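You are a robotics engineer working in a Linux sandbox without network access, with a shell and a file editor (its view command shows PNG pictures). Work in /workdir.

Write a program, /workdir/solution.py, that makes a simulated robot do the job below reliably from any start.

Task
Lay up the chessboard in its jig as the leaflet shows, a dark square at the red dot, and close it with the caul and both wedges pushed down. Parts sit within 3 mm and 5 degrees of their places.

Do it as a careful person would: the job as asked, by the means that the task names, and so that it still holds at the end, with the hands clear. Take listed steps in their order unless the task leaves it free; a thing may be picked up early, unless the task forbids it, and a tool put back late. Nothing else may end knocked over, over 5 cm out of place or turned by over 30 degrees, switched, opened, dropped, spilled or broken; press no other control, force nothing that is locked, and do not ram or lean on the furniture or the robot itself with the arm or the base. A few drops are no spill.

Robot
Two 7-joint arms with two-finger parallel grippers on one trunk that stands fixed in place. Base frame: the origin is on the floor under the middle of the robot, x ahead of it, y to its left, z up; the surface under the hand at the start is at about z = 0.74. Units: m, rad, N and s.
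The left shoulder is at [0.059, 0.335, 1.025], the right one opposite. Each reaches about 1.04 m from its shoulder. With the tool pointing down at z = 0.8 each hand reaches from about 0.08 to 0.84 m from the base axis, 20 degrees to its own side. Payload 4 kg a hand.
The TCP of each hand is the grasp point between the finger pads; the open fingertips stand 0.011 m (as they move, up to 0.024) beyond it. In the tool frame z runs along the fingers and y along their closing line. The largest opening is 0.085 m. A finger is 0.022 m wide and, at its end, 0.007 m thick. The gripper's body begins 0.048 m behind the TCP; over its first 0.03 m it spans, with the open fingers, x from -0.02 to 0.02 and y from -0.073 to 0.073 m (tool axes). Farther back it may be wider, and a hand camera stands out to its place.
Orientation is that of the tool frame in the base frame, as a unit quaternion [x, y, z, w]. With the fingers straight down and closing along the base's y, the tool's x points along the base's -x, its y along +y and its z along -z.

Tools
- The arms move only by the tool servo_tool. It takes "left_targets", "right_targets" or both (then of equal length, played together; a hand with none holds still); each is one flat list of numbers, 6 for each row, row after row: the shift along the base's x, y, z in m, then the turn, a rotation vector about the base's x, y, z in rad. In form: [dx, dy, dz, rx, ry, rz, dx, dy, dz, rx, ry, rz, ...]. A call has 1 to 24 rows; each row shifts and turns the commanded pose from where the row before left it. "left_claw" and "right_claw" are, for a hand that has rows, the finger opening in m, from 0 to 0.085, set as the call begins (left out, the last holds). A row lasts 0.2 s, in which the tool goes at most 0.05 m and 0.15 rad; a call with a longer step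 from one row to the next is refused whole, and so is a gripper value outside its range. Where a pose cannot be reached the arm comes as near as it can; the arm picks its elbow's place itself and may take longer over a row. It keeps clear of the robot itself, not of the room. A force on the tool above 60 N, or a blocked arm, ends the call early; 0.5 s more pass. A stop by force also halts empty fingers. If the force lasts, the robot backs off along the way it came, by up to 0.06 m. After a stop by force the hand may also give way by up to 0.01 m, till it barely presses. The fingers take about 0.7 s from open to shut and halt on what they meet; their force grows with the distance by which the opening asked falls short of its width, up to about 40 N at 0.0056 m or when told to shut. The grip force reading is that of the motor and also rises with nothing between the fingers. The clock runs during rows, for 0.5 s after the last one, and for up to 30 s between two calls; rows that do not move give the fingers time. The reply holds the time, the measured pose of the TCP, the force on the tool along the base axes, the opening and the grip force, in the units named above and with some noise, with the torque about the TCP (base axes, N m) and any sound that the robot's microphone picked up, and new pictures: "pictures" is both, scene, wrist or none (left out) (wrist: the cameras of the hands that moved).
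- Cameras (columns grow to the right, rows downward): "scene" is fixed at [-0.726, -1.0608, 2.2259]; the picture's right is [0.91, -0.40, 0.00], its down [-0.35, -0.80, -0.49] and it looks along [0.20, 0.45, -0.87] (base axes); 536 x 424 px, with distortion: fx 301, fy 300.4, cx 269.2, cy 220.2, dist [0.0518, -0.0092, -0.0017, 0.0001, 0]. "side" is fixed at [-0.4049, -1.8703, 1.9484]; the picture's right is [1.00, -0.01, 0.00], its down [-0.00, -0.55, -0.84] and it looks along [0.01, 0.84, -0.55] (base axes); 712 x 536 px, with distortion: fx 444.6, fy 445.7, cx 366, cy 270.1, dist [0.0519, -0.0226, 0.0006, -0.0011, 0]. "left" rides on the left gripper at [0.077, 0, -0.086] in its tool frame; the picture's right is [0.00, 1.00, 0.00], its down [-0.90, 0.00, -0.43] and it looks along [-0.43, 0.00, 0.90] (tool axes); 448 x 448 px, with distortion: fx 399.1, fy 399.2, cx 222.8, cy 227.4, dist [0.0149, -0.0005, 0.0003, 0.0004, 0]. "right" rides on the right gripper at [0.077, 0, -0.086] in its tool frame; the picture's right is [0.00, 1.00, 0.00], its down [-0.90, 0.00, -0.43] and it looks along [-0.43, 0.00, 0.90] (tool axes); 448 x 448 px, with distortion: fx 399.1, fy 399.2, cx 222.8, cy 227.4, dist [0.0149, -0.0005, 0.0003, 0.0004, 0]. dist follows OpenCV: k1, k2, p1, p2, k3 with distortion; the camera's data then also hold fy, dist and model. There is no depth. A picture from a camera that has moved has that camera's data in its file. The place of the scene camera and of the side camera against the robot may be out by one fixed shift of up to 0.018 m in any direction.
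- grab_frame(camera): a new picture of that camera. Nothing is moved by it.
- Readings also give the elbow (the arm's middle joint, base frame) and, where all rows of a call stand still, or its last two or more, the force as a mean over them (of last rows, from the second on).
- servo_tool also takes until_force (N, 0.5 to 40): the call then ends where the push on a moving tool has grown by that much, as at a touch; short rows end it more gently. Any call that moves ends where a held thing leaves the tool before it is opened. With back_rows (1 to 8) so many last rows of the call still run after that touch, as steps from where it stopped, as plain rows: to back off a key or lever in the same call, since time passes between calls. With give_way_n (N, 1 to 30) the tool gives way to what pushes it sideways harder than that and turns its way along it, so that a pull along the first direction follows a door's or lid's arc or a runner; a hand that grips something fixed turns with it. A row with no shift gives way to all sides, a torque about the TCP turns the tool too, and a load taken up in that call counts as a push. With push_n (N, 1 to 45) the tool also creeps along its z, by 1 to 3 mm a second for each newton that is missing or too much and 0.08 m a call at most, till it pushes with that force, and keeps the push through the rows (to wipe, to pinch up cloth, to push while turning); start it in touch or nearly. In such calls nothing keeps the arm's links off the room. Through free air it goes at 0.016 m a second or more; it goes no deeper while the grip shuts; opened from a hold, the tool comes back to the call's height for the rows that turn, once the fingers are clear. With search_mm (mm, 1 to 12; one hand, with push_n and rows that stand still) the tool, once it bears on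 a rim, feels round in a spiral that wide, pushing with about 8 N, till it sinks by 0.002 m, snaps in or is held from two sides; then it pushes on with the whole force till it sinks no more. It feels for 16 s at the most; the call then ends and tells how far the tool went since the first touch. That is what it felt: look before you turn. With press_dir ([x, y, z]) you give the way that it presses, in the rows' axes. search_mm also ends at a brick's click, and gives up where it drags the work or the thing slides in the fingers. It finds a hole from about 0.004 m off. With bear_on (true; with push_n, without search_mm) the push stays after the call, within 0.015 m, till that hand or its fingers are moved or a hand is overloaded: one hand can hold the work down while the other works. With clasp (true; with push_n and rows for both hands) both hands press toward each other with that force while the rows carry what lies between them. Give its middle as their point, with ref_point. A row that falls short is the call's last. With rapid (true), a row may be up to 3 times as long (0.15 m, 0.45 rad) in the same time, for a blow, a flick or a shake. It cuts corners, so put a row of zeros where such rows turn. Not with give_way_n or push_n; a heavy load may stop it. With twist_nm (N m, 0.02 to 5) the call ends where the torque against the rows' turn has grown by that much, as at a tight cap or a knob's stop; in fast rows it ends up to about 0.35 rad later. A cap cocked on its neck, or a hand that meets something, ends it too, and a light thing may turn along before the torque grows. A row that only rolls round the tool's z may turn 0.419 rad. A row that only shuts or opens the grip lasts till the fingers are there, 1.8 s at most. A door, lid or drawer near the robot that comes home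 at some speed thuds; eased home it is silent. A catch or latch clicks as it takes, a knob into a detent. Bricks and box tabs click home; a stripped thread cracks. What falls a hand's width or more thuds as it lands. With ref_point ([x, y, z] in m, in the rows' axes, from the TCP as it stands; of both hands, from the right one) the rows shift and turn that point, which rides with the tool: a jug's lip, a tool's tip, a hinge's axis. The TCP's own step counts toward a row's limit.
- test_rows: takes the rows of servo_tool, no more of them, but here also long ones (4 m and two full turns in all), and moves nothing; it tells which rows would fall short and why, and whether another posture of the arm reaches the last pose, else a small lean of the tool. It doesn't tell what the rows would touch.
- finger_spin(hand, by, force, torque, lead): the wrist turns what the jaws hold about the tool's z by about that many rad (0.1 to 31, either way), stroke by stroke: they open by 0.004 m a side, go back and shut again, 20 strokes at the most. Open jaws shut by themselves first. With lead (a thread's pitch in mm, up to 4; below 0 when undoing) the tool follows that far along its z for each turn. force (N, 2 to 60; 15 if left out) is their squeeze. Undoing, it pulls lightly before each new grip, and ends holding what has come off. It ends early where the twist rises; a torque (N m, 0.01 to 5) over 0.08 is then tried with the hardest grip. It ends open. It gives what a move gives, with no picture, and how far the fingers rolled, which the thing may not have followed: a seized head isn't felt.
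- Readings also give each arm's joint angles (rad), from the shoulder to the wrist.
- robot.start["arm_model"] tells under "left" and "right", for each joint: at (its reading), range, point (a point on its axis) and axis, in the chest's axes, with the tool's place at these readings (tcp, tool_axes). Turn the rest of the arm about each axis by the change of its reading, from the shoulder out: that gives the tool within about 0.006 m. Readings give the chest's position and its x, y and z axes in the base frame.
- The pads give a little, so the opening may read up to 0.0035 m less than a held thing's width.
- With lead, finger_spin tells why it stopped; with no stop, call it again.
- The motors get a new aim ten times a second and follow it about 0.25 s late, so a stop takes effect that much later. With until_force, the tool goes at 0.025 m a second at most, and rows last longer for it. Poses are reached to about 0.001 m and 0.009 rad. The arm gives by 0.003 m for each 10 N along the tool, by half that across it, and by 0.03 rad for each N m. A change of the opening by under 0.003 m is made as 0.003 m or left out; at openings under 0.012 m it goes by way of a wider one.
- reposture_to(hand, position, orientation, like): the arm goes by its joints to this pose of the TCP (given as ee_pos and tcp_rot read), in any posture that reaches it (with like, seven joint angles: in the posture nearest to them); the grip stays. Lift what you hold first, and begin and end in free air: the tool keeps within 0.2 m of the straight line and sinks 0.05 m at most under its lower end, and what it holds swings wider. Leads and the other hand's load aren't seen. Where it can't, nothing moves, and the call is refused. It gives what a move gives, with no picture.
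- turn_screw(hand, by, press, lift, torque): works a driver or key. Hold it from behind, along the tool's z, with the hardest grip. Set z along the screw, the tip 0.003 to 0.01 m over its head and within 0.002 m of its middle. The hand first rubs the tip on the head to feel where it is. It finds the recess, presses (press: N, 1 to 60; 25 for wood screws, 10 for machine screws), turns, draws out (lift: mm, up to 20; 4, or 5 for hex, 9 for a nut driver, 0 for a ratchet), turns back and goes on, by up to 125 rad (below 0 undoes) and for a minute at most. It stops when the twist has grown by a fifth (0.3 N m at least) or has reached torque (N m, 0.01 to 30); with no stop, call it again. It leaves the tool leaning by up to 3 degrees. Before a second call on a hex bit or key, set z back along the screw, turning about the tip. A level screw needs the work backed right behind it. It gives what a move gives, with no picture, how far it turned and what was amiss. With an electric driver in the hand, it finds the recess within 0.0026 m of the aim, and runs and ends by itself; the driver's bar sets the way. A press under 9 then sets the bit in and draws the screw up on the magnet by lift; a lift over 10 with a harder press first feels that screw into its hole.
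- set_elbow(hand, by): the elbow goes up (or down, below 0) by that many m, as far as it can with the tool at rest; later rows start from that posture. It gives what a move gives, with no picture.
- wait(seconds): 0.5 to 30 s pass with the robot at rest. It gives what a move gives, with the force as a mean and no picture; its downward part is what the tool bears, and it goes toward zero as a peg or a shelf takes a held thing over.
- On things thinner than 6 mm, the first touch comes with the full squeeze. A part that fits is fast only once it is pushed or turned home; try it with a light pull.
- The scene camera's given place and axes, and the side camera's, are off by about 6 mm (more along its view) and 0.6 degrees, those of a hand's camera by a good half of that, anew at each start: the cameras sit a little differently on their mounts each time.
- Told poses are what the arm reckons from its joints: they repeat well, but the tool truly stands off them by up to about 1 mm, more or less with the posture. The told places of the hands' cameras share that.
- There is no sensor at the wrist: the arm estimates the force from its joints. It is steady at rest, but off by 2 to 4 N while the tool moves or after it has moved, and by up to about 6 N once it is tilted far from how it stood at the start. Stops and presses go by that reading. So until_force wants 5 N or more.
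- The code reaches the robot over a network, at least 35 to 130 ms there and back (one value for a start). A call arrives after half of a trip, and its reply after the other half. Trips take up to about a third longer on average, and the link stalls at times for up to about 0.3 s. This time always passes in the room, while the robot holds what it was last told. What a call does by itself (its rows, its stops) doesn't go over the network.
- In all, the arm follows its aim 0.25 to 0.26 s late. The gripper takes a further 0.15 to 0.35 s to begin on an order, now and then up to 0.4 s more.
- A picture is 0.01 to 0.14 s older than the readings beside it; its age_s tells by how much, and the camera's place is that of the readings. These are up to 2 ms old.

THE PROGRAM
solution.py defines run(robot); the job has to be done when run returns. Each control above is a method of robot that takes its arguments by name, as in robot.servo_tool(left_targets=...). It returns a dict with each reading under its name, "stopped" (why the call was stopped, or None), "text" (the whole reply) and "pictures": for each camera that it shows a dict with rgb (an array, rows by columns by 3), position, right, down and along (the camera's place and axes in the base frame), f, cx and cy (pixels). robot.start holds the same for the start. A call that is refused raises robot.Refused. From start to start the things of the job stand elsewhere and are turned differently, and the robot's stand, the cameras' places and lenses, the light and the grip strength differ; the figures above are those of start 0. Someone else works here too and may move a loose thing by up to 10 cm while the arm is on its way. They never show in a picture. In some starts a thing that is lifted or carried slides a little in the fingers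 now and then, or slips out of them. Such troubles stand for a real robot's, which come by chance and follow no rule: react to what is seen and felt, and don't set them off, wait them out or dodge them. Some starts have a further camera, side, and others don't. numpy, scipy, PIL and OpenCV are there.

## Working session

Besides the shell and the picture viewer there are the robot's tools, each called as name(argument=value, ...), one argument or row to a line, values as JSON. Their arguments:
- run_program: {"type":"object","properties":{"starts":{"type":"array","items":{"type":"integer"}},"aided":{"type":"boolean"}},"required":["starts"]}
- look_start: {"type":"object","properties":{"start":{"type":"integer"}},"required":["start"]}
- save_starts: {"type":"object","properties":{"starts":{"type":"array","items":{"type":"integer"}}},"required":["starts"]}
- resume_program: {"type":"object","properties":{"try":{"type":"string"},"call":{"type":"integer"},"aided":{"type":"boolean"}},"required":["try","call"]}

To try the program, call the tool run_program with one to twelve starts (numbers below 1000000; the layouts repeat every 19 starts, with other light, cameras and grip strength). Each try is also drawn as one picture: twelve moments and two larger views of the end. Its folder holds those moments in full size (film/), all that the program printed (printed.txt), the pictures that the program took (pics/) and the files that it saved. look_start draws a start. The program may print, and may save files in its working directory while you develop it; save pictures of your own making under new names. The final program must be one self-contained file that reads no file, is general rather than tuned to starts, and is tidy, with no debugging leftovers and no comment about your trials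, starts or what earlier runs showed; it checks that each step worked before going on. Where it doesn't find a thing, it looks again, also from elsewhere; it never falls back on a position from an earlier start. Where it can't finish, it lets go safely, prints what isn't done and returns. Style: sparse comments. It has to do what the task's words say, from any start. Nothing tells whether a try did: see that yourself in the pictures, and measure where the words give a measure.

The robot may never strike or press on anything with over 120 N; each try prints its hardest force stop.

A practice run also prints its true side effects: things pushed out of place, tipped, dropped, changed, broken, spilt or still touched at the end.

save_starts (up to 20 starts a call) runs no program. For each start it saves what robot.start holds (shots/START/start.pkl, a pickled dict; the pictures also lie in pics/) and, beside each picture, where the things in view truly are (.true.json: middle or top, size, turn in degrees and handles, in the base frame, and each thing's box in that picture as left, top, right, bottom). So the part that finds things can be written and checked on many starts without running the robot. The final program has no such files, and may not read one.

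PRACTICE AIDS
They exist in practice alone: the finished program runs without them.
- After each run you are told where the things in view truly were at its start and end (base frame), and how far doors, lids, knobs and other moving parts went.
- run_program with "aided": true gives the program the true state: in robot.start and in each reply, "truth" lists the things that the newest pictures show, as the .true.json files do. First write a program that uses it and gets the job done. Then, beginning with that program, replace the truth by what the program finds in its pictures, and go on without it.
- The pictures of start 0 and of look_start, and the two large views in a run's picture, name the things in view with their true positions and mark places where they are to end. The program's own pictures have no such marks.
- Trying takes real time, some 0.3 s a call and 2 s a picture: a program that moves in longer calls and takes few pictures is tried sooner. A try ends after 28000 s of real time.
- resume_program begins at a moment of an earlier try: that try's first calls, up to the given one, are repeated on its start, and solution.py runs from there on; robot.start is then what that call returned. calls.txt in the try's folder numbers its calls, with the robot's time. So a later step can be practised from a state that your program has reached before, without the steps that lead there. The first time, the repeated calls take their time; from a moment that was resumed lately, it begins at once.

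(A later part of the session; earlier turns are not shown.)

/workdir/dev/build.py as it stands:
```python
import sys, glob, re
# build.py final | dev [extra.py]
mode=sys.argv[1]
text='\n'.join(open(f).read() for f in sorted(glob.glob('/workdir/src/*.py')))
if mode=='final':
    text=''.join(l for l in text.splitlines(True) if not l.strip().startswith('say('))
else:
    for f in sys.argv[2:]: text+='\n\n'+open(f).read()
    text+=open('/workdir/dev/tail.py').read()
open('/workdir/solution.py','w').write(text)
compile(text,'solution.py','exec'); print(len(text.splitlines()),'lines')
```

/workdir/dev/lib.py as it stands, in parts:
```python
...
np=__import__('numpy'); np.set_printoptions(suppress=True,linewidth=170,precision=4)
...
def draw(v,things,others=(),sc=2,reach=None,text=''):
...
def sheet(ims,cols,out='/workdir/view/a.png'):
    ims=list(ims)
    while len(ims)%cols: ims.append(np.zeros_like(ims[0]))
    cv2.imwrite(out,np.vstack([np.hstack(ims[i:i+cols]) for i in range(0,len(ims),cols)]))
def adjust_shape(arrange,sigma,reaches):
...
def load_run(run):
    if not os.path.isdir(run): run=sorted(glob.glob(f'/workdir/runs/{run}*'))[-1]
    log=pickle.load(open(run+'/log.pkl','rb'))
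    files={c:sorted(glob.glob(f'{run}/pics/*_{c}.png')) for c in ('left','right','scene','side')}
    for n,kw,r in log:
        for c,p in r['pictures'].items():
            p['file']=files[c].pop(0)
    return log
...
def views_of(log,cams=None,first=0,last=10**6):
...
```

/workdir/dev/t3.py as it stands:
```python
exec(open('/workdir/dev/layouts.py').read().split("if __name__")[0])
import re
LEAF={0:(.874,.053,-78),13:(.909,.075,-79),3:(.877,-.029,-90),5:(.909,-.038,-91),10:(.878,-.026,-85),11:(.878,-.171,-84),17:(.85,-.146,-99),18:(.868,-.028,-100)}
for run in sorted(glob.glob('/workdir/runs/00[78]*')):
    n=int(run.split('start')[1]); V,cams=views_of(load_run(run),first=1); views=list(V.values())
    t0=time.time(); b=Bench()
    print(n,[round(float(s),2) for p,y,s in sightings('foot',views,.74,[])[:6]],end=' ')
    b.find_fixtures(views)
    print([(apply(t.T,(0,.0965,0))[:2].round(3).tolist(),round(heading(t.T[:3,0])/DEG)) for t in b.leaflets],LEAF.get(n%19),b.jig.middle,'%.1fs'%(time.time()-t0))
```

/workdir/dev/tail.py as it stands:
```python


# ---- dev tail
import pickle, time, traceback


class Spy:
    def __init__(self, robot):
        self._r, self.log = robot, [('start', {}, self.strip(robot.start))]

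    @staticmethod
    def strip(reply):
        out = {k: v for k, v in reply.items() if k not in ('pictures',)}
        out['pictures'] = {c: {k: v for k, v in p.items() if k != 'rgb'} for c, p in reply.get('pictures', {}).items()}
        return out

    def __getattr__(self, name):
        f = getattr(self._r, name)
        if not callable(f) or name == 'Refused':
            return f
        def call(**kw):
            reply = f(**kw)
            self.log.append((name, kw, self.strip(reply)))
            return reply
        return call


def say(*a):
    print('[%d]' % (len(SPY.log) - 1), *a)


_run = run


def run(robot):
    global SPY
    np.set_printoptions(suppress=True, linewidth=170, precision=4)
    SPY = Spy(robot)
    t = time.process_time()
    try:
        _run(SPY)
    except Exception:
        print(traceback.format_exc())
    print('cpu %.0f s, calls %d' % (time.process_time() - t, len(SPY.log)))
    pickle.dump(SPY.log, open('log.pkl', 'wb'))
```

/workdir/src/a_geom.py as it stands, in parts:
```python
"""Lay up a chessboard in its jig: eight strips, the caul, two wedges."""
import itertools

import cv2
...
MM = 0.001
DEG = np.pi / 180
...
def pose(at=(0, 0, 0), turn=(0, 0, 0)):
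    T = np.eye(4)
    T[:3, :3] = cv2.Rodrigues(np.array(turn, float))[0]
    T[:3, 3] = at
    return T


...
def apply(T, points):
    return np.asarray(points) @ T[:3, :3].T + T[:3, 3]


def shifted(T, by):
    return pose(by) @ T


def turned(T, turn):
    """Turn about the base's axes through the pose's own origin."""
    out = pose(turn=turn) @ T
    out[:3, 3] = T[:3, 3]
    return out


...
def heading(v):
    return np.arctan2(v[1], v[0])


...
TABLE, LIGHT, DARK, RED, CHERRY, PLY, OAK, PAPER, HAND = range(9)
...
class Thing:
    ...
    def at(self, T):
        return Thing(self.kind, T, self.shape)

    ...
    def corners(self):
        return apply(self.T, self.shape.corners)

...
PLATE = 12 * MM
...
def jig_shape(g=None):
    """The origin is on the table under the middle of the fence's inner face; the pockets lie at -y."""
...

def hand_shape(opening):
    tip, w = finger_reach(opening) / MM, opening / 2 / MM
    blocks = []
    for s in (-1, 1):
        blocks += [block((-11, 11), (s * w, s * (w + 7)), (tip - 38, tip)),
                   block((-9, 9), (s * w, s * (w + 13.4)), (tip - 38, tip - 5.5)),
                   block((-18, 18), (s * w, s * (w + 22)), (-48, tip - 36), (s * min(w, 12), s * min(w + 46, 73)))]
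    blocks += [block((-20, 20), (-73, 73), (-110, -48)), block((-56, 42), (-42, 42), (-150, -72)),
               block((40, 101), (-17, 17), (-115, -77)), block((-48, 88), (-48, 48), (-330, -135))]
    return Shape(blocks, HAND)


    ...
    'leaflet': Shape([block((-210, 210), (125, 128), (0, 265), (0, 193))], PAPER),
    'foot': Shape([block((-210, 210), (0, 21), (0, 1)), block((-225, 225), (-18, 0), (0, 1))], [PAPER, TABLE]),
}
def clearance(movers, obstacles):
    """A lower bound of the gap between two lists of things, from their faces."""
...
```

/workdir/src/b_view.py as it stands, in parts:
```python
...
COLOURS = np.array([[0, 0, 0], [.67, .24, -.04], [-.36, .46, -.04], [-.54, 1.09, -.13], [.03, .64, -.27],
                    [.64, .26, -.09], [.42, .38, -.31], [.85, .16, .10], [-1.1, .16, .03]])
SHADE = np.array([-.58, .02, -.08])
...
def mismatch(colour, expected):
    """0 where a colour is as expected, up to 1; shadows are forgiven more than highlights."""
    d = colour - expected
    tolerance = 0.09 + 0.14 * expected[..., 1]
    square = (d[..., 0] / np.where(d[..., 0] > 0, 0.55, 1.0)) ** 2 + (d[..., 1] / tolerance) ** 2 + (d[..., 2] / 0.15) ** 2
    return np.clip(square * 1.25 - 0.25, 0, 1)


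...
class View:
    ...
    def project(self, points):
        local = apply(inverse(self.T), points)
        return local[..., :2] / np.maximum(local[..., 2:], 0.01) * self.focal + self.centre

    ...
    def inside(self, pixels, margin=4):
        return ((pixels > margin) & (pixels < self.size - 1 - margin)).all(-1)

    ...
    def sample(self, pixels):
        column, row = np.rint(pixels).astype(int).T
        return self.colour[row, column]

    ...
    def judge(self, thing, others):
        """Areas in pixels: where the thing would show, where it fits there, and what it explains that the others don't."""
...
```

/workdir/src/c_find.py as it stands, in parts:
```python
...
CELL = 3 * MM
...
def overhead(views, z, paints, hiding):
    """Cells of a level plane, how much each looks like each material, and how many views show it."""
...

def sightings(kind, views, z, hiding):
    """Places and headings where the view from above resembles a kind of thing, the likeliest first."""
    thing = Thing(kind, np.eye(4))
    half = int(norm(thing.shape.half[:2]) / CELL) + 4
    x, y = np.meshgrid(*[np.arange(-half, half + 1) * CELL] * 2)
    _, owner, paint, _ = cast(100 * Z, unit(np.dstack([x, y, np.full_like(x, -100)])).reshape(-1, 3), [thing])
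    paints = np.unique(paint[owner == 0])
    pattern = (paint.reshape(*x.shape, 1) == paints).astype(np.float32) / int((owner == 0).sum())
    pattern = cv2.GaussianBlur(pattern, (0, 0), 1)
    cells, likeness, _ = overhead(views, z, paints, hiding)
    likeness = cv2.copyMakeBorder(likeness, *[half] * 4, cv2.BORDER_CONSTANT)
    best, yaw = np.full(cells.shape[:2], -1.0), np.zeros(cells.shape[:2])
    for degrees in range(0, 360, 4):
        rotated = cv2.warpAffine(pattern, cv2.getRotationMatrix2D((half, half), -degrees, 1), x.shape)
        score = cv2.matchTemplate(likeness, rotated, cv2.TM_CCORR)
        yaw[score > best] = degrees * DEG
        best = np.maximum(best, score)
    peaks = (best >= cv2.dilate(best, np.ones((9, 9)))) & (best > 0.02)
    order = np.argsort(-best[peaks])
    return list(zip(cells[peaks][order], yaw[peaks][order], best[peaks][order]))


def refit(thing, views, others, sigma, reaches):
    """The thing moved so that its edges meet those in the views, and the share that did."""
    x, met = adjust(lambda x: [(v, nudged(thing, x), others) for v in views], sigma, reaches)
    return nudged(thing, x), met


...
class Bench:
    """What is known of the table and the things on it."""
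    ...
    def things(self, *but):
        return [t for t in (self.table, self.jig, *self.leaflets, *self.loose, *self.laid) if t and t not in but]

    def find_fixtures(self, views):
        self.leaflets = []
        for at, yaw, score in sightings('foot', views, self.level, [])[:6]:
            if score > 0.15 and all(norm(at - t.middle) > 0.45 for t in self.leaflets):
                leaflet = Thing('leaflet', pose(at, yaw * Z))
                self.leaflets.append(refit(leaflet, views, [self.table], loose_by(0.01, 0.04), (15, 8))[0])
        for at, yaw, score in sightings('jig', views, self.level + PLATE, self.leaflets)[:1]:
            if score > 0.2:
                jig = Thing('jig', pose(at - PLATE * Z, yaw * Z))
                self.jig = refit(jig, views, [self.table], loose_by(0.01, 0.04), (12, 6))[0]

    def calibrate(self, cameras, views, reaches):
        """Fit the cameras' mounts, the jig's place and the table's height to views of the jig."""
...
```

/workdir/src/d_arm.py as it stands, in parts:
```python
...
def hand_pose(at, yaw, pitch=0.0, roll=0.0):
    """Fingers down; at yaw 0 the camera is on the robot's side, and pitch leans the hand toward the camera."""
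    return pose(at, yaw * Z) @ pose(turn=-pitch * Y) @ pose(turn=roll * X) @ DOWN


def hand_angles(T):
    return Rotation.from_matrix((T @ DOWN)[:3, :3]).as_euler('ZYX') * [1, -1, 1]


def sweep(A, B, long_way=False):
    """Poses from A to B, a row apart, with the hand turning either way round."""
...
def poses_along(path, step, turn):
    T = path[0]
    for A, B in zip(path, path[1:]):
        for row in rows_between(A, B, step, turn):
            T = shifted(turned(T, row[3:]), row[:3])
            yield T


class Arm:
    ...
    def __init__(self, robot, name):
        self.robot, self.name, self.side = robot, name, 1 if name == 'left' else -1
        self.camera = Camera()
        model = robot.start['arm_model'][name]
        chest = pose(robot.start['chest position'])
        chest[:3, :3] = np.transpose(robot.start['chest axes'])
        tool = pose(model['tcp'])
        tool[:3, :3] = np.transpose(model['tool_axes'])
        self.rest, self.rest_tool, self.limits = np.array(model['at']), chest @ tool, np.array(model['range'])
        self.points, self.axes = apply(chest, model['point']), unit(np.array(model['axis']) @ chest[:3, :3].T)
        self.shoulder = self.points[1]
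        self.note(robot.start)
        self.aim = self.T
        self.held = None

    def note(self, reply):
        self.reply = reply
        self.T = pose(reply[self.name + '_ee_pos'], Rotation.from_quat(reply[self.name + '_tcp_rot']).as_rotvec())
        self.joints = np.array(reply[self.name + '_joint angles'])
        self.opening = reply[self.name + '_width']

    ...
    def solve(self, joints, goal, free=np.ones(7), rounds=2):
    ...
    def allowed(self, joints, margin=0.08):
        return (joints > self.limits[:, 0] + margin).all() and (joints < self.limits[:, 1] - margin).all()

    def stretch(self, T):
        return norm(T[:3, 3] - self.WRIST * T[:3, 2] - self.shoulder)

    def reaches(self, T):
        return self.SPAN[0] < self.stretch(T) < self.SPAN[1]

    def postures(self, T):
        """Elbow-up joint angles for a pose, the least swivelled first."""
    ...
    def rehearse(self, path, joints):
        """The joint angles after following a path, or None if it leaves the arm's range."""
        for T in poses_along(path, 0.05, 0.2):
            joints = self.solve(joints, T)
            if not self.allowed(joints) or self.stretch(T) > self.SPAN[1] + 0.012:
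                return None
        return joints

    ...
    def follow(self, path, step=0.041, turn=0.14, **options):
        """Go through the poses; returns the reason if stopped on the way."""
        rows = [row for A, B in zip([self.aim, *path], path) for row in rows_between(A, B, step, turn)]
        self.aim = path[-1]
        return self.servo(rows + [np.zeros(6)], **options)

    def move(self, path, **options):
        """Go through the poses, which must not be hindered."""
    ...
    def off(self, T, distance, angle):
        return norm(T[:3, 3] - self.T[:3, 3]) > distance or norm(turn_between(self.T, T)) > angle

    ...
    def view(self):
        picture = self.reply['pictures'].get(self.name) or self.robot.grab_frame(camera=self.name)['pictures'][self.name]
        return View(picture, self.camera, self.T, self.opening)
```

```bash
cd /workdir; python - <<'E'
s=open('src/c_find.py').read()
old=s[s.index("    paints = np.unique(paint[owner == 0])"):s.index("def refit")]
new='''    paints = np.unique(paint[owner == 0])
    patterns = [cv2.GaussianBlur(((paint == p) / (paint == p).sum()).reshape(x.shape).astype(np.float32), (0, 0), 0.7)
                for p in paints]
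    cells, likeness, _ = overhead(views, z, paints, hiding)
    best, yaw = np.full(cells.shape[:2], -1.0), np.zeros(cells.shape[:2])
    for degrees in range(0, 360, 4):
        turn = cv2.getRotationMatrix2D((half, half), -degrees, 1)
        scores = [cv2.filter2D(likeness[..., k], -1, cv2.warpAffine(pattern, turn, x.shape), borderType=cv2.BORDER_CONSTANT)
                  for k, pattern in enumerate(patterns)]
        score = np.min(scores, 0)
        yaw[score > best] = degrees * DEG
        best = np.maximum(best, score)
    peaks = (best >= cv2.dilate(best, np.ones((9, 9)))) & (best > 0.02)
    order = np.argsort(-best[peaks])
    return list(zip(cells[peaks][order], yaw[peaks][order], best[peaks][order]))


'''
s=s.replace(old,new)
open('src/c_find.py','w').write(s)
E
cat > dev/t4.py <<'E'
exec(open('/workdir/dev/layouts.py').read().split("if __name__")[0])
LEAF={0:(.874,.053,-78),13:(.909,.075,-79),3:(.877,-.029,-90),5:(.909,-.038,-91),10:(.878,-.026,-85),11:(.878,-.171,-84),17:(.85,-.146,-99),18:(.868,-.028,-100),12:(.85,-.13,-93)}
for run in sorted(glob.glob('/workdir/runs/00[78]*')):
    n=int(run.split('start')[1])
    if n%19 not in LEAF: continue
    V,cams=views_of(load_run(run),first=1); views=list(V.values())
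    x,y,a=LEAF[n%19]; T=pose((x,y,.74),a*DEG*Z)@pose((0,-.0965,0))
    for v in (views[1],views[5]):
        out=[]
        for d in (4,8,14,22):
            P=apply(T,[(u,d*MM*125/265*1,d*MM) for u in np.linspace(-.2,.2,80)]); px=v.project(P); px=px[v.inside(px)]
            if len(px): c=v.sample(px); out.append((np.median(c,0).round(2).tolist(),round(float(1-mismatch(c,COLOURS[PAPER]).mean()),2)))
        print(n,[([round(a,2) for a in c],f) for c,f in out])
E
python dev/t4.py
```

```text
19 [([0.46, 0.16, 0.07], 0.75), ([0.53, 0.17, 0.07], 0.99), ([0.56, 0.18, 0.07], 0.98), ([0.59, 0.18, 0.07], 0.68)]
19 [([0.56, 0.18, 0.07], 0.97), ([0.51, 0.19, 0.07], 0.58), ([0.53, 0.19, 0.06], 0.51), ([0.27, 0.27, -0.04], 0.39)]
22 [([0.5, 0.17, 0.08], 1.0), ([0.53, 0.17, 0.08], 1.0), ([0.58, 0.18, 0.08], 0.92), ([0.6, 0.18, 0.08], 0.79)]
22 [([0.6, 0.17, 0.08], 1.0), ([0.61, 0.19, 0.08], 0.96), ([0.6, 0.19, 0.08], 0.59), ([0.59, 0.19, 0.08], 0.55)]
24 [([0.1, 0.1, 0.05], 0.33), ([0.44, 0.16, 0.08], 0.89), ([0.51, 0.17, 0.08], 1.0), ([0.55, 0.17, 0.08], 0.95)]
24 [([0.36, 0.12, 0.06], 0.56), ([0.65, 0.16, 0.08], 1.0), ([0.64, 0.18, 0.08], 0.94), ([0.64, 0.18, 0.08], 0.58)]
29 [([0.49, 0.16, 0.08], 0.94), ([0.52, 0.17, 0.08], 1.0), ([0.56, 0.17, 0.08], 0.99), ([0.58, 0.17, 0.08], 0.85)]
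29 [([0.49, 0.14, 0.07], 0.75), ([0.61, 0.17, 0.08], 1.0), ([0.66, 0.18, 0.08], 0.7), ([0.66, 0.18, 0.07], 0.58)]
30 [([0.45, 0.16, 0.08], 0.97), ([0.46, 0.17, 0.08], 0.98), ([0.5, 0.17, 0.08], 0.97), ([0.5, 0.17, 0.08], 0.69)]
30 [([0.38, 0.14, 0.07], 0.64), ([0.54, 0.17, 0.08], 1.0), ([0.58, 0.18, 0.07], 0.76), ([0.62, 0.19, 0.07], 0.66)]
31 [([0.5, 0.18, 0.08], 0.75), ([0.51, 0.18, 0.08], 0.66), ([0.31, 0.21, 0.04], 0.48), ([0.27, 0.24, 0.0], 0.35)]
31 [([0.46, 0.19, 0.08], 0.89), ([0.49, 0.19, 0.08], 0.69), ([0.51, 0.19, 0.08], 0.61), ([0.44, 0.21, 0.04], 0.5)]
32 [([0.58, 0.17, 0.08], 0.99), ([0.6, 0.17, 0.08], 0.73), ([0.62, 0.18, 0.08], 0.64), ([0.37, 0.21, 0.02], 0.48)]
32 [([0.56, 0.17, 0.08], 1.0), ([0.56, 0.18, 0.08], 1.0), ([0.32, 0.22, 0.02], 0.48), ([0.17, 0.25, -0.04], 0.47)]
36 [([0.44, 0.18, 0.09], 0.99), ([0.47, 0.18, 0.09], 0.92), ([0.48, 0.18, 0.09], 0.73), ([0.29, 0.21, 0.04], 0.46)]
36 [([0.45, 0.16, 0.08], 0.98), ([0.49, 0.18, 0.08], 0.99), ([0.54, 0.18, 0.08], 0.74), ([0.58, 0.19, 0.08], 0.62)]
37 [([0.45, 0.17, 0.08], 0.97), ([0.46, 0.17, 0.08], 0.99), ([0.52, 0.18, 0.08], 0.96), ([0.54, 0.18, 0.08], 0.81)]
37 [([0.65, 0.19, 0.08], 0.58), ([0.65, 0.19, 0.08], 0.58), ([0.6, 0.19, 0.07], 0.56), ([0.28, 0.26, -0.03], 0.43)]
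```

```bash
cd /workdir; sed -i "s/\[.85, .16, .10\]/[.62, .17, .08]/" src/b_view.py; sed -i "s/block((-210, 210), (0, 21), (0, 1)), block((-225, 225), (-18, 0), (0, 1))/block((-210, 210), (1.5, 13.5), (0, 1)), block((-225, 225), (-16.5, -1.5), (0, 1))/" src/a_geom.py
sed -i 's/for degrees in range(0, 360, 4):/for degrees in range(0, 360, 2 if half * CELL > 0.2 else 4):/' src/c_find.py
sed -i 's/if score > 0.15 and all/if score > 0.06 and all/' src/c_find.py; python dev/t3.py
```

```text
19 [0.22, 0.2, 0.18, 0.07, 0.06, 0.06] [([0.872, 0.052], -78), ([1.021, 0.739], 0)] (0.874, 0.053, -78) [0.6028 0.0894 0.74  ] 13.5s
20 [0.24, 0.18, 0.08, 0.07, 0.07, 0.07] [([0.871, -0.152], -93), ([1.004, 0.688], 0)] None [0.6022 0.0386 0.74  ] 10.7s
21 [0.26, 0.24, 0.22, 0.22, 0.18, 0.09] [([0.878, -0.064], -85), ([1.006, 0.743], 0)] None [0.6062 0.0915 0.74  ] 9.7s
22 [0.28, 0.26, 0.25, 0.23, 0.19, 0.08] [([0.876, -0.031], -90), ([1.021, 0.735], 0)] (0.877, -0.029, -90) [0.6034 0.0863 0.74  ] 12.2s
23 [0.25, 0.13, 0.08, 0.08, 0.05, 0.05] [([0.932, -0.14], -83), ([1.019, 0.685], -1)] None [0.6513 0.0368 0.74  ] 12.2s
24 [0.3, 0.2, 0.05, 0.05, 0.02, 0.02] [([0.911, -0.038], -91)] (0.909, -0.038, -91) [0.6084 0.1859 0.74  ] 14.8s
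25 [0.29, 0.21, 0.2, 0.1, 0.1, 0.05] [([0.927, 0.058], -96), ([1.021, 0.739], -1)] None [0.6554 0.0869 0.74  ] 10.1s
26 [0.26, 0.19, 0.13, 0.06, 0.05, 0.05] [([0.908, -0.097], -84), ([1.024, 0.684], 0)] None [0.6071 0.0366 0.74  ] 9.6s
27 [0.22, 0.18, 0.1, 0.1, 0.09, 0.09] [([0.862, -0.012], -92), ([1.024, 0.731], 0)] None [0.6041 0.0837 0.74  ] 9.7s
28 [0.32, 0.13, 0.12, 0.08, 0.08, 0.08] [([0.938, -0.012], -86), ([1.017, 0.693], 0)] None [0.6531 0.0359 0.74  ] 9.7s
29 [0.27, 0.23, 0.22, 0.22, 0.2, 0.19] [([0.879, -0.025], -85), ([1.023, 0.688], 0)] (0.878, -0.026, -85) [0.6045 0.0339 0.74  ] 9.9s
30 [0.23, 0.22, 0.19, 0.08, 0.08, 0.07] [([0.879, -0.169], -84), ([1.021, 0.68], 0)] (0.878, -0.171, -84) [0.6052 0.0369 0.74  ] 10.1s
31 [0.19, 0.18, 0.16, 0.1, 0.09, 0.09] [([1.019, 0.633], 0), ([0.846, -0.124], -92)] None [ 0.6059 -0.0123  0.74  ] 10.8s
32 [0.26, 0.13, 0.12, 0.08, 0.08, 0.06] [([0.906, 0.075], -78), ([1.018, 0.737], -1)] (0.909, 0.075, -79) [0.6524 0.0914 0.74  ] 9.6s
33 [0.28, 0.09, 0.09, 0.08, 0.07, 0.05] [([0.894, 0.153], -93), ([1.11, -0.469], -94)] None [0.6096 0.1925 0.74  ] 11.6s
34 [0.29, 0.13, 0.12, 0.12, 0.12, 0.12] [([0.933, -0.041], -94), ([0.824, 0.801], -6)] None [0.6551 0.1337 0.74  ] 11.4s
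35 [0.27, 0.19, 0.19, 0.17, 0.07, 0.07] [([0.89, -0.084], -95), ([1.024, 0.733], 0)] None [0.6089 0.0833 0.74  ] 11.9s
36 [0.21, 0.17, 0.1, 0.09, 0.08, 0.07] [([0.85, -0.144], -98), ([1.02, 0.733], 0)] (0.85, -0.146, -99) [0.607  0.0882 0.74  ] 9.5s
37 [0.23, 0.2, 0.17, 0.14, 0.13, 0.13] [([1.017, 0.098], 180), ([1.018, 0.789], 1)] (0.868, -0.028, -100) [0.604  0.1353 0.74  ] 9.2s
```

```bash
cd /workdir; python - <<'E'
s=open('src/c_find.py').read()
s=s.replace("def sightings(kind, views, z, hiding):","def sightings(kind, views, z, hiding, headings=range(0, 360, 4)):")
s=s.replace("for degrees in range(0, 360, 2 if half * CELL > 0.2 else 4):","for degrees in headings:")
s=s.replace("sightings('foot', views, self.level, [])[:6]:","sightings('foot', views, self.level, [], range(-135, -44)):")
open('src/c_find.py','w').write(s)
E
sed -i "s/sightings('foot',views,.74,\[\])/sightings('foot',views,.74,[],range(-135,-44))/" dev/t3.py; python dev/t3.py
```

```text
19 [0.24, 0.04, 0.04, 0.04, 0.04, 0.04] [([0.872, 0.052], -78)] (0.874, 0.053, -78) [0.6028 0.0894 0.74  ] 6.2s
20 [0.24, 0.07, 0.05, 0.04, 0.04, 0.04] [([0.871, -0.152], -93)] None [0.6022 0.0386 0.74  ] 5.5s
21 [0.26, 0.09, 0.08, 0.04, 0.04, 0.04] [([0.878, -0.064], -85)] None [0.6062 0.0915 0.74  ] 5.3s
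22 [0.28, 0.09, 0.07, 0.04, 0.04, 0.04] [([0.876, -0.031], -90)] (0.877, -0.029, -90) [0.6034 0.0863 0.74  ] 5.1s
23 [0.25, 0.09, 0.09, 0.09, 0.08, 0.08] [([0.932, -0.14], -83), ([1.112, 0.51], -85)] None [0.6513 0.0368 0.74  ] 6.3s
24 [0.3, 0.05, 0.03, 0.02, 0.02] [([0.911, -0.038], -91)] (0.909, -0.038, -91) [0.6084 0.1859 0.74  ] 5.9s
25 [0.29, 0.04, 0.04, 0.04, 0.04, 0.04] [([0.927, 0.058], -96)] None [0.6554 0.0869 0.74  ] 6.9s
26 [0.27, 0.05, 0.05, 0.05, 0.05, 0.05] [([0.908, -0.097], -84)] None [0.6071 0.0366 0.74  ] 8.1s
27 [0.25, 0.09, 0.09, 0.04, 0.04, 0.04] [([0.862, -0.012], -92)] None [0.6041 0.0837 0.74  ] 7.5s
28 [0.32, 0.08, 0.08, 0.08, 0.08, 0.08] [([0.938, -0.012], -86), ([1.109, 0.535], -85)] None [0.6531 0.0359 0.74  ] 8.1s
29 [0.27, 0.08, 0.07, 0.04, 0.04, 0.04] [([0.879, -0.025], -85)] (0.878, -0.026, -85) [0.6045 0.0339 0.74  ] 7.5s
30 [0.23, 0.23, 0.05, 0.05, 0.04, 0.04] [([0.879, -0.168], -84)] (0.878, -0.171, -84) [0.6052 0.0369 0.74  ] 7.4s
31 [0.18, 0.08, 0.06, 0.06] [([0.846, -0.124], -93), ([0.906, 0.73], -90)] None [ 0.6059 -0.0123  0.74  ] 7.2s
32 [0.27, 0.08, 0.05, 0.05, 0.05, 0.05] [([0.906, 0.075], -78)] (0.909, 0.075, -79) [0.6524 0.0914 0.74  ] 6.0s
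33 [0.28, 0.09, 0.09, 0.09] [([0.894, 0.153], -93), ([1.107, -0.491], -93)] None [0.6096 0.1925 0.74  ] 7.3s
34 [0.32, 0.05, 0.05, 0.05, 0.05, 0.05] [([0.933, -0.041], -94)] None [0.6551 0.1337 0.74  ] 7.5s
35 [0.27, 0.08, 0.04, 0.04, 0.04, 0.04] [([0.89, -0.084], -95)] None [0.6089 0.0833 0.74  ] 6.3s
36 [0.22, 0.08, 0.07, 0.03, 0.03, 0.03] [([0.85, -0.143], -98)] (0.85, -0.146, -99) [0.607  0.0882 0.74  ] 8.0s
37 [0.21, 0.07, 0.07, 0.07, 0.07, 0.07] [([0.865, -0.031], -101), ([1.109, -0.532], -94)] (0.868, -0.028, -100) [0.604  0.1353 0.74  ] 7.3s
```

```bash
cd /workdir; python - <<'E'
s=open('src/d_arm.py').read()
s=s.replace('''        for T in poses_along(path, 0.05, 0.2):
            joints = self.solve(joints, T)
            if not self.allowed(joints) or self.stretch(T) > self.SPAN[1] + 0.012:
                return None
        return joints''','''        if max(map(self.stretch, path)) > self.SPAN[1] + 0.012:
            return None
        for T in poses_along(path, 0.05, 0.2):
            joints = self.solve(joints, T)
            if not self.allowed(joints):
                return None
        return joints''')
s=s.replace('''        self.aim = self.T
        self.held = None
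''','''        self.aim = self.T
        self.held = None
        self.park = self.lookout(0.48, 0.46)

    def lookout(self, x, y):
        """A pose high over the arm's own side of the table, with the camera looking down."""
        return hand_pose((x, y * self.side, 1.09), np.pi, -22 * DEG)
''')
open('src/d_arm.py','w').write(s)
s=open('src/a_geom.py').read()
s=s.replace("import itertools\n","import functools\nimport itertools\n")
s=s.replace("def hand_shape(opening):","@functools.lru_cache(maxsize=200)\ndef hand_shape(opening):")
open('src/a_geom.py','w').write(s)
E
cat > src/e_plan.py <<'E'

# ---------------------------------------------------------------- planning

OPEN = 0.085
EYE, GAZE = np.array([0.077, 0, -0.086]), np.array([-0.43, 0, 0.90])
LEANS = sorted(itertools.product(np.array([0, -12, 12, -24, 24, -36]) * DEG, np.array([0, -12, 12, -24, 24]) * DEG), key=norm)


def bodies(T, opening, held=None):
    hand = Thing('hand', T, hand_shape(opening))
    return [hand, held.at(T @ held.T)] if held else [hand]


class Planner:
    def __init__(self, bench, arms):
        self.bench, self.arms = bench, arms

    def clear(self, arm, movers, margin, *but):
        bench = self.bench
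        tall = bench.leaflets + [bodies(other.park, OPEN)[0] for other in self.arms if other is not arm]
        return clearance(movers, bench.things(*but, *bench.leaflets)) > margin and clearance(movers, tall) > 10 * MM

    def raised(self, T, height, opening, held):
        lowest = min(body.corners[..., 2].min() for body in bodies(T, opening, held))
        return shifted(T, max(0, self.bench.level + height - lowest) * Z)

    def route(self, arm, start, joints, goal, opening, held=None, but=()):
        """A clear path up, across and down, and the joint angles at its end; or None."""
        for height in (0.055, 0.08, 0.12, 0.2):
            ends = [self.raised(T, height, opening, held) for T in (start, goal)]
            blocked = False
            for long_way in (False, True):
                across = sweep(*ends, long_way)
                after = arm.rehearse([start, *across, goal], joints)
                if after is not None:
                    if all(self.clear(arm, bodies(T, opening, held), 10 * MM, *but) for T in across):
                        return [*across, goal], after
                    blocked = True
            if not blocked:
                return None

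    def vantages(self, arm, point, distance, yaws):
        """Poses from which the camera faces a point, the most upright first."""
        for (pitch, roll), yaw in itertools.product(LEANS, yaws):
            T = hand_pose((0, 0, 0), yaw, pitch, roll)
            T = shifted(T, point - apply(T, EYE + distance * GAZE))
            if arm.reaches(T) and self.clear(arm, bodies(T, OPEN), 0.02):
                yield T
E
cat > src/f_job.py <<'E'

# ---------------------------------------------------------------- the job

class Job:
    def __init__(self, robot):
        self.robot = robot
        self.arms = [Arm(robot, 'left'), Arm(robot, 'right')]
        self.bench = Bench()
        self.planner = Planner(self.bench, self.arms)

    def reposture(self, arm, joints):
        """Take up a fresh posture at the parking place, going there by the joints from high up."""
        high = shifted(arm.aim, arm.park[:3, 3] - arm.aim[:3, 3])
        route = self.planner.route(arm, arm.aim, arm.joints, high, arm.opening)
        arm.follow(route[0] if route else [shifted(arm.aim, (high[2, 3] - arm.aim[2, 3]) * Z)])
        say('reposture', arm.name)
        arm.reposture(arm.park, joints)

    def travel(self, arm, goals, opening=OPEN, **options):
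        """Take the empty hand to the first of the poses that it has a way to; False if there's none."""
        goals = list(itertools.islice(goals, 12))
        for fresh in (None, *arm.postures(arm.park)):
            start = (arm.aim, arm.joints) if fresh is None else (arm.park, fresh)
            for goal in goals:
                route = self.planner.route(arm, *start, goal, opening)
                if route:
                    if fresh is not None:
                        self.reposture(arm, fresh)
                    arm.move(route[0], claw=opening, **options)
                    return True
        return False

    def make_room(self, arm):
        for other in self.arms:
            if other is not arm and other.off(other.park, 0.02, 0.1):
                self.travel(other, [other.park])

    def survey(self):
        views = []
        for arm in self.arms:
            for x, y in ((0.48, 0.15), (0.75, 0.15), (0.75, 0.46), (0.48, 0.46)):
                if self.travel(arm, [arm.lookout(x, y)], picture=True):
                    views.append(arm.view())
        return views

    def look_at(self, arm, point, distance, yaws):
        self.make_room(arm)
        if self.travel(arm, self.planner.vantages(arm, point, distance, yaws), picture=True):
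            return [arm.view()]
        return []


def run(robot):
    pass
E
cat > dev/x_cal.py <<'E'
def run(robot):
    job = Job(robot)
    views = job.survey()
    job.bench.find_fixtures(views)
    middle = apply(job.bench.jig.T, (0, -0.12, PLATE))
    for arm in job.arms:
        for d, yaws in ((0.30, (180, 90, 0, -90)), (0.21, (-90, 0, 90, 180))):
            for yaw in yaws:
                job.look_at(arm, middle + (d < .25) * (yaw in (0, -90)) * np.array([0, -.05, 0]) + (d < .25) * (yaw in (90, 180)) * np.array([0, .07, 0]), d, [yaw * DEG])
                print(arm.name[0], (hand_angles(arm.T) / DEG).round().astype(int).tolist(), end=' ')
E
python dev/build.py dev dev/x_cal.py
```

```text
842 lines
```

run_program(
  starts=[30,33,34,38,50],
  aided=true,
)

```text
start 30: the program ran to its end; ended at 124 s after 31 calls; force stops 0; side effects: none; picture: runs/009_start30/film.png
truly, at the start (base frame, m): checkered strip middle [0.685, 0.109, 0.749], turned 83.0 degrees; checkered strip middle [0.596, 0.173, 0.749], turned -88.0 degrees; checkered strip middle [0.612, 0.262, 0.749], turned 74.0 degrees; checkered strip middle [0.389, 0.007, 0.749], turned -149.0 degrees; checkered strip middle [0.577, -0.253, 0.749], turned 86.0 degrees; checkered strip middle [0.592, -0.307, 0.749], turned -95.0 degrees; checkered strip middle [0.605, -0.366, 0.749], turned 86.0 degrees; checkered strip middle [0.663, -0.522, 0.749], turned -171.0 degrees; red caul middle [0.422, 0.346, 0.755], turned -178.0 degrees; cherry wedge middle [0.382, -0.507, 0.761], turned -94.0 degrees; cherry wedge middle [0.571, -0.567, 0.761], turned -23.0 degrees; leaflet middle [0.878, -0.171, 0.873], turned -84.0 degrees
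truly, at the end (base frame, m): checkered strip middle [0.685, 0.109, 0.749], turned 83.0 degrees; checkered strip middle [0.596, 0.173, 0.749], turned -88.0 degrees; checkered strip middle [0.612, 0.262, 0.749], turned 74.0 degrees; checkered strip middle [0.389, 0.007, 0.749], turned -149.0 degrees; checkered strip middle [0.577, -0.253, 0.749], turned 86.0 degrees; checkered strip middle [0.592, -0.307, 0.749], turned -95.0 degrees; checkered strip middle [0.605, -0.366, 0.749], turned 86.0 degrees; checkered strip middle [0.663, -0.522, 0.749], turned -171.0 degrees; red caul middle [0.422, 0.346, 0.755], turned -178.0 degrees; cherry wedge middle [0.382, -0.507, 0.761], turned -94.0 degrees; cherry wedge middle [0.571, -0.567, 0.761], turned -23.0 degrees; leaflet middle [0.878, -0.171, 0.873], turned -84.0 degrees; pointed oak bar middle [0.545, 0.499, 0.749], turned 1.0 degrees; pointed oak bar middle [0.545, 0.546, 0.749], turned 5.0 degrees; pointed oak bar middle [0.545, 0.593, 0.749], turned -2.0 degrees; pointed oak bar middle [0.66, 0.499, 0.749], turned 3.0 degrees
l [-180, 0, 12] l [90, -12, 0] l [0, 0, 0] l [-90, 0, 0] l [-90, 0, 12] l [0, 0, -12] l [90, 0, 0] l [180, 0, 0] r [180, 0, 0] r [90, 0, 0] r [0, 0, 0] r [-90, 0, 0] r [-90, 0, 0] r [0, 0, 0] r [90, 0, 0] r [180, 0, 0] cpu 8 s, calls 32

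start 33: the program ran to its end; ended at 122 s after 31 calls; force stops 0; side effects: none; picture: runs/009_start33/film.png
truly, at the start (base frame, m): checkered strip middle [0.607, 0.267, 0.749], turned -83.0 degrees; checkered strip middle [0.423, 0.168, 0.749], turned -25.0 degrees; checkered strip middle [0.624, 0.365, 0.749], turned -96.0 degrees; checkered strip middle [0.612, 0.428, 0.749], turned -85.0 degrees; checkered strip middle [0.399, -0.16, 0.749], turned 147.0 degrees; checkered strip middle [0.575, -0.157, 0.749], turned -99.0 degrees; checkered strip middle [0.686, -0.437, 0.749], turned -119.0 degrees; checkered strip middle [0.711, -0.246, 0.749], turned -85.0 degrees; red caul middle [0.59, 0.522, 0.755], turned -122.0 degrees; cherry wedge middle [0.464, -0.284, 0.761], turned 28.0 degrees; cherry wedge middle [0.715, -0.328, 0.761], turned -123.0 degrees
truly, at the end (base frame, m): checkered strip middle [0.607, 0.267, 0.749], turned -83.0 degrees; checkered strip middle [0.423, 0.168, 0.749], turned -25.0 degrees; checkered strip middle [0.624, 0.365, 0.749], turned -96.0 degrees; checkered strip middle [0.612, 0.428, 0.749], turned -85.0 degrees; checkered strip middle [0.399, -0.16, 0.749], turned 147.0 degrees; checkered strip middle [0.575, -0.157, 0.749], turned -99.0 degrees; checkered strip middle [0.686, -0.437, 0.749], turned -119.0 degrees; checkered strip middle [0.711, -0.246, 0.749], turned -85.0 degrees; red caul middle [0.59, 0.522, 0.755], turned -122.0 degrees; cherry wedge middle [0.464, -0.284, 0.761], turned 28.0 degrees; cherry wedge middle [0.715, -0.328, 0.761], turned -123.0 degrees; leaflet middle [0.891, 0.148, 0.873], turned -92.0 degrees; pointed oak bar middle [0.545, 0.649, 0.749], turned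 1.0 degrees; pointed oak bar middle [0.545, 0.696, 0.749], turned 5.0 degrees; pointed oak bar middle [0.66, 0.649, 0.749], turned 3.0 degrees; pointed oak bar middle [0.545, 0.743, 0.749], turned -2.0 degrees
l [180, 0, 0] l [90, 0, 0] l [0, 0, 0] l [-90, 0, 0] l [-90, 0, 0] l [0, 0, 0] l [90, 0, 0] l [180, 0, 0] r [-180, 0, -12] r [90, 0, 0] r [0, 0, 0] r [-90, 0, 12] r [-90, 0, 0] r [0, 0, 0] r [90, 0, -12] r [180, 0, -12] cpu 8 s, calls 32

start 34: the program ran to its end; ended at 121 s after 31 calls; force stops 0; side effects: none; picture: runs/009_start34/film.png
truly, at the start (base frame, m): checkered strip middle [0.648, 0.242, 0.749], turned -103.0 degrees; checkered strip middle [0.662, 0.305, 0.749], turned 91.0 degrees; checkered strip middle [0.497, 0.2, 0.749], turned 11.0 degrees; checkered strip middle [0.606, 0.489, 0.749], turned 82.0 degrees; checkered strip middle [0.696, -0.256, 0.749], turned -91.0 degrees; checkered strip middle [0.481, -0.179, 0.749], turned -153.0 degrees; checkered strip middle [0.708, -0.421, 0.749], turned 5.0 degrees; checkered strip middle [0.495, -0.48, 0.749], turned -30.0 degrees; red caul middle [0.719, 0.398, 0.755], turned 106.0 degrees; cherry wedge middle [0.533, -0.315, 0.761], turned 135.0 degrees; cherry wedge middle [0.618, -0.351, 0.761], turned 61.0 degrees
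truly, at the end (base frame, m): checkered strip middle [0.648, 0.242, 0.749], turned -103.0 degrees; checkered strip middle [0.662, 0.305, 0.749], turned 91.0 degrees; checkered strip middle [0.497, 0.2, 0.749], turned 11.0 degrees; checkered strip middle [0.606, 0.489, 0.749], turned 82.0 degrees; checkered strip middle [0.696, -0.256, 0.749], turned -91.0 degrees; checkered strip middle [0.481, -0.179, 0.749], turned -153.0 degrees; checkered strip middle [0.708, -0.421, 0.749], turned 5.0 degrees; checkered strip middle [0.495, -0.48, 0.749], turned -30.0 degrees; red caul middle [0.719, 0.398, 0.755], turned 106.0 degrees; cherry wedge middle [0.533, -0.315, 0.761], turned 135.0 degrees; cherry wedge middle [0.618, -0.351, 0.761], turned 61.0 degrees; leaflet middle [0.931, -0.039, 0.873], turned -94.0 degrees; pointed oak bar middle [0.595, 0.599, 0.749], turned 1.0 degrees; pointed oak bar middle [0.595, 0.646, 0.749], turned 5.0 degrees; pointed oak bar middle [0.595, 0.693, 0.749], turned -2.0 degrees; pointed oak bar middle [0.71, 0.599, 0.749], turned 3.0 degrees
l [-180, -12, 0] l [90, 0, -12] l [0, 0, 0] l [-90, 0, 0] l [-90, 0, 0] l [0, 0, 0] l [90, 0, 0] l [180, 0, 0] r [180, -12, 0] r [90, 0, 0] r [0, 0, 0] r [-90, 0, 12] r [-90, 0, 0] r [0, 0, 0] r [90, 0, -12] r [180, 0, -12] cpu 8 s, calls 32

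start 38: the program ran to its end; ended at 121 s after 31 calls; force stops 0; side effects: none; picture: runs/009_start38/film.png
truly, at the start (base frame, m): checkered strip middle [0.503, 0.142, 0.749], turned -80.0 degrees; checkered strip middle [0.535, 0.218, 0.749], turned -85.0 degrees; checkered strip middle [0.606, 0.27, 0.749], turned 90.0 degrees; checkered strip middle [0.594, 0.348, 0.749], turned 77.0 degrees; checkered strip middle [0.539, -0.201, 0.749], turned 87.0 degrees; checkered strip middle [0.69, -0.255, 0.749], turned 95.0 degrees; checkered strip middle [0.601, -0.316, 0.749], turned -95.0 degrees; checkered strip middle [0.682, -0.387, 0.749], turned -102.0 degrees; red caul middle [0.648, 0.428, 0.755], turned -89.0 degrees; cherry wedge middle [0.461, -0.381, 0.761], turned 56.0 degrees; cherry wedge middle [0.581, -0.467, 0.761], turned -117.0 degrees; leaflet middle [0.874, 0.053, 0.873], turned -78.0 degrees
truly, at the end (base frame, m): checkered strip middle [0.503, 0.142, 0.749], turned -80.0 degrees; checkered strip middle [0.535, 0.218, 0.749], turned -85.0 degrees; checkered strip middle [0.606, 0.27, 0.749], turned 90.0 degrees; checkered strip middle [0.594, 0.348, 0.749], turned 77.0 degrees; checkered strip middle [0.539, -0.201, 0.749], turned 87.0 degrees; checkered strip middle [0.69, -0.255, 0.749], turned 95.0 degrees; checkered strip middle [0.601, -0.316, 0.749], turned -95.0 degrees; checkered strip middle [0.682, -0.387, 0.749], turned -102.0 degrees; red caul middle [0.648, 0.428, 0.755], turned -89.0 degrees; cherry wedge middle [0.461, -0.381, 0.761], turned 56.0 degrees; cherry wedge middle [0.581, -0.467, 0.761], turned -117.0 degrees; leaflet middle [0.874, 0.053, 0.873], turned -78.0 degrees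; pointed oak bar middle [0.545, 0.549, 0.749], turned 1.0 degrees; pointed oak bar middle [0.545, 0.596, 0.749], turned 5.0 degrees; pointed oak bar middle [0.545, 0.643, 0.749], turned -2.0 degrees; pointed oak bar middle [0.66, 0.549, 0.749], turned 3.0 degrees
l [-180, 0, 12] l [90, 0, -12] l [0, 0, 0] l [-90, 0, 0] l [-90, 0, 0] l [0, 0, 0] l [90, 0, 0] l [180, 0, 0] r [180, 0, 0] r [90, 0, 0] r [0, 0, 0] r [-90, 0, 0] r [-90, 0, 0] r [0, 0, 0] r [90, 0, 0] r [-180, 0, 0] cpu 8 s, calls 32

start 50: the program ran to its end; ended at 129 s after 33 calls; force stops 0; side effects: none; picture: runs/009_start50/film.png
truly, at the start (base frame, m): checkered strip middle [0.546, 0.064, 0.749], turned -89.0 degrees; checkered strip middle [0.571, 0.112, 0.749], turned -89.0 degrees; checkered strip middle [0.579, 0.158, 0.749], turned 90.0 degrees; checkered strip middle [0.559, 0.233, 0.749], turned -88.0 degrees; checkered strip middle [0.521, -0.336, 0.749], turned -88.0 degrees; checkered strip middle [0.752, -0.408, 0.749], turned -93.0 degrees; checkered strip middle [0.484, -0.623, 0.749], turned -78.0 degrees; checkered strip middle [0.585, -0.473, 0.749], turned -93.0 degrees; red caul middle [0.526, 0.294, 0.755], turned 81.0 degrees; cherry wedge middle [0.542, -0.416, 0.761], turned -67.0 degrees; cherry wedge middle [0.578, -0.528, 0.761], turned 29.0 degrees; pointed oak bar middle [0.545, 0.543, 0.749], turned -2.0 degrees; pointed oak bar middle [0.545, 0.59, 0.749], turned 5.0 degrees; pointed oak bar middle [0.545, 0.496, 0.749], turned 5.0 degrees; pointed oak bar middle [0.545, 0.449, 0.749], turned 1.0 degrees; pointed oak bar middle [0.66, 0.543, 0.749], turned -4.0 degrees
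truly, at the end (base frame, m): checkered strip middle [0.546, 0.064, 0.749], turned -89.0 degrees; checkered strip middle [0.571, 0.112, 0.749], turned -89.0 degrees; checkered strip middle [0.579, 0.158, 0.749], turned 90.0 degrees; checkered strip middle [0.559, 0.233, 0.749], turned -88.0 degrees; checkered strip middle [0.521, -0.336, 0.749], turned -88.0 degrees; checkered strip middle [0.752, -0.408, 0.749], turned -93.0 degrees; checkered strip middle [0.484, -0.623, 0.749], turned -78.0 degrees; checkered strip middle [0.585, -0.473, 0.749], turned -93.0 degrees; red caul middle [0.526, 0.294, 0.755], turned 81.0 degrees; cherry wedge middle [0.542, -0.416, 0.761], turned -67.0 degrees; cherry wedge middle [0.578, -0.528, 0.761], turned 29.0 degrees; leaflet middle [0.847, -0.124, 0.873], turned -93.0 degrees; pointed oak bar middle [0.545, 0.449, 0.749], turned 1.0 degrees; pointed oak bar middle [0.545, 0.496, 0.749], turned 5.0 degrees; pointed oak bar middle [0.545, 0.543, 0.749], turned -2.0 degrees; pointed oak bar middle [0.545, 0.59, 0.749], turned 5.0 degrees
l [180, -12, 12] l [90, -12, -12] l [0, 0, -12] l [-90, 0, 12] l [-90, 0, 12] [17] reposture left
l [0, 0, -12] l [90, 0, 0] l [180, 0, 0] r [180, 0, 0] r [90, 0, 0] r [0, 0, 0] r [-90, 0, 0] r [-90, 0, 0] r [0, 0, 0] r [90, 0, 0] r [180, 0, 0] cpu 8 s, calls 34
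```

```bash
cd /workdir; cat > dev/fitjig2.py <<'E'
exec(open('/workdir/dev/layouts.py').read().split("if __name__")[0])
g0=dict(px=118.2, py0=-256.5, py1=22, pz=12, ri=97, ro=115, rz=22.5, ry=-205, fy=18, fz=22.5, c=52, wi=16, wo=22, tip=-211.4, back=-254.5, top=-224.8, low=-221.5, bz=32)
keys=list(g0); R=[]
for run in sorted(glob.glob('/workdir/runs/009*')):
    V,cams=views_of(load_run(run),first=1); views=list(V.values()); b=Bench(); b.find_fixtures(views[:8])
    see=[v for v in views if v.judge(b.jig,[b.table])[0]>5000]
    t0=time.time(); met=b.calibrate(list(cams.values()),see,(12,8,5,3,2))
    print(run[-7:],len(see),'met %.2f'%met,b.jig.middle*1000,'%.1f mrad'%(heading(b.jig.T[:3,0])*1000),'%.1fs'%(time.time()-t0))
    for c in cams.values(): print('    ',(c.error[:3,3]*1000).round(1),(cv2.Rodrigues(c.error[:3,:3])[0].ravel()*1000).round(1))
    E0=[c.error for c in cams.values()]; J0=b.jig
    def arrange(x):
        for c,e,d in zip(cams.values(),E0,x[:12].reshape(2,2,3)): c.error=e@pose(*d)
        g={k:g0[k]+x[16+i] for i,k in enumerate(keys)}
        jig=Thing('jig',shifted(turned(J0.T,x[15]*Z),x[12:15]),jig_shape(g))
        return [(v,jig,[b.table.at(pose(jig.middle[2]*Z))]) for v in see]
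    sig=np.r_[[.002]*3,[.004]*3,[.002]*3,[.004]*3,.002,.002,.002,.005,[1]*len(keys)]
    x,met=adjust_shape(arrange,sig,(3,3,2,2)); R.append(x[16:]); print('    shape met %.2f'%met,(J0.middle+x[12:15])*1000)
R=np.array(R)
for i,k in enumerate(keys): print(k,g0[k],(g0[k]+R[:,i]).round(2),round(g0[k]+R[:,i].mean(),2))
A=arrange(x); sheet([draw(v,[t],o,1.2,3,v.name) for v,t,o in A[-8:][:6]],3)
E
python dev/fitjig2.py
```

```text
start30 20 met 0.85 [605.9509  38.5899 740.4299] -0.5 mrad 1.4s
     [-4.4 -1.5  1. ] [ 0.7 -8.4  4.3]
     [ 0.5 -2.4 11.2] [-4.1 -0.1 -3.4]
    shape met 0.94 [605.8667  38.5481 741.2118]
start33 20 met 0.84 [605.7222 188.5545 739.8686] 0.1 mrad 1.4s
     [5.1 1.3 2.1] [-3.  -0.2 -4.3]
     [ 1.8 -1.3  0.7] [-3.2  2.  -0.9]
    shape met 0.94 [605.7703 188.4147 740.2252]
start34 20 met 0.90 [654.344  137.392  739.6364] -0.1 mrad 1.4s
     [-0.8 -1.3  2.7] [-4.9 -3.  -4. ]
     [-1.   0.2  2.1] [-3.3 -9.6  0. ]
    shape met 0.96 [654.3333 137.8871 740.2278]
start38 20 met 0.82 [605.2359  87.8493 739.8834] 0.6 mrad 1.4s
     [ 0.5 -0.2 -2.2] [-0.3  0.2 -1.1]
     [ 1.7  1.7 -0.2] [ 0.1 -1.7 -0.8]
    shape met 0.83 [605.2128  87.9671 740.7121]
start50 21 met 0.80 [604.4192 -12.4654 739.1648] -0.4 mrad 0.9s
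     [-0.1  1.2  6.8] [-0.1 -2.   2.9]
     [ 0.   4.2 -3.5] [-5.6  5.5  6.5]
    shape met 0.80 [604.682  -11.9406 736.2266]
px 118.2 [117.84 117.82 117.83 117.86 117.68] 117.81
py0 -256.5 [-257.62 -257.49 -257.92 -256.81 -257.92] -257.55
py1 22 [21.59 22.06 21.92 21.35 21.99] 21.78
pz 12 [11.56 11.7  11.83 11.79 11.92] 11.76
ri 97 [96.6  96.53 96.82 96.5  96.74] 96.64
ro 115 [114.54 114.55 114.75 114.62 114.65] 114.62
rz 22.5 [21.97 22.04 22.21 21.97 22.28] 22.09
ry -205 [-206.51 -206.43 -206.86 -205.68 -206.65] -206.43
fy 18 [17.89 17.95 17.76 18.86 17.99] 18.09
fz 22.5 [22.13 22.23 22.45 22.26 22.32] 22.28
c 52 [51.88 51.88 52.02 51.86 51.95] 51.92
wi 16 [15.87 15.85 15.92 15.86 15.89] 15.88
wo 22 [21.84 21.84 21.88 21.88 21.87] 21.86
tip -211.4 [-212.81 -212.73 -213.1  -212.18 -212.86] -212.74
back -254.5 [-255.83 -255.78 -256.02 -255.37 -256.04] -255.81
top -224.8 [-226.32 -226.17 -226.63 -225.41 -226.35] -226.17
low -221.5 [-223.13 -223.14 -223.56 -222.16 -223.42] -223.08
bz 32 [30.89 31.09 31.44 30.78 31.58] 31.16
```

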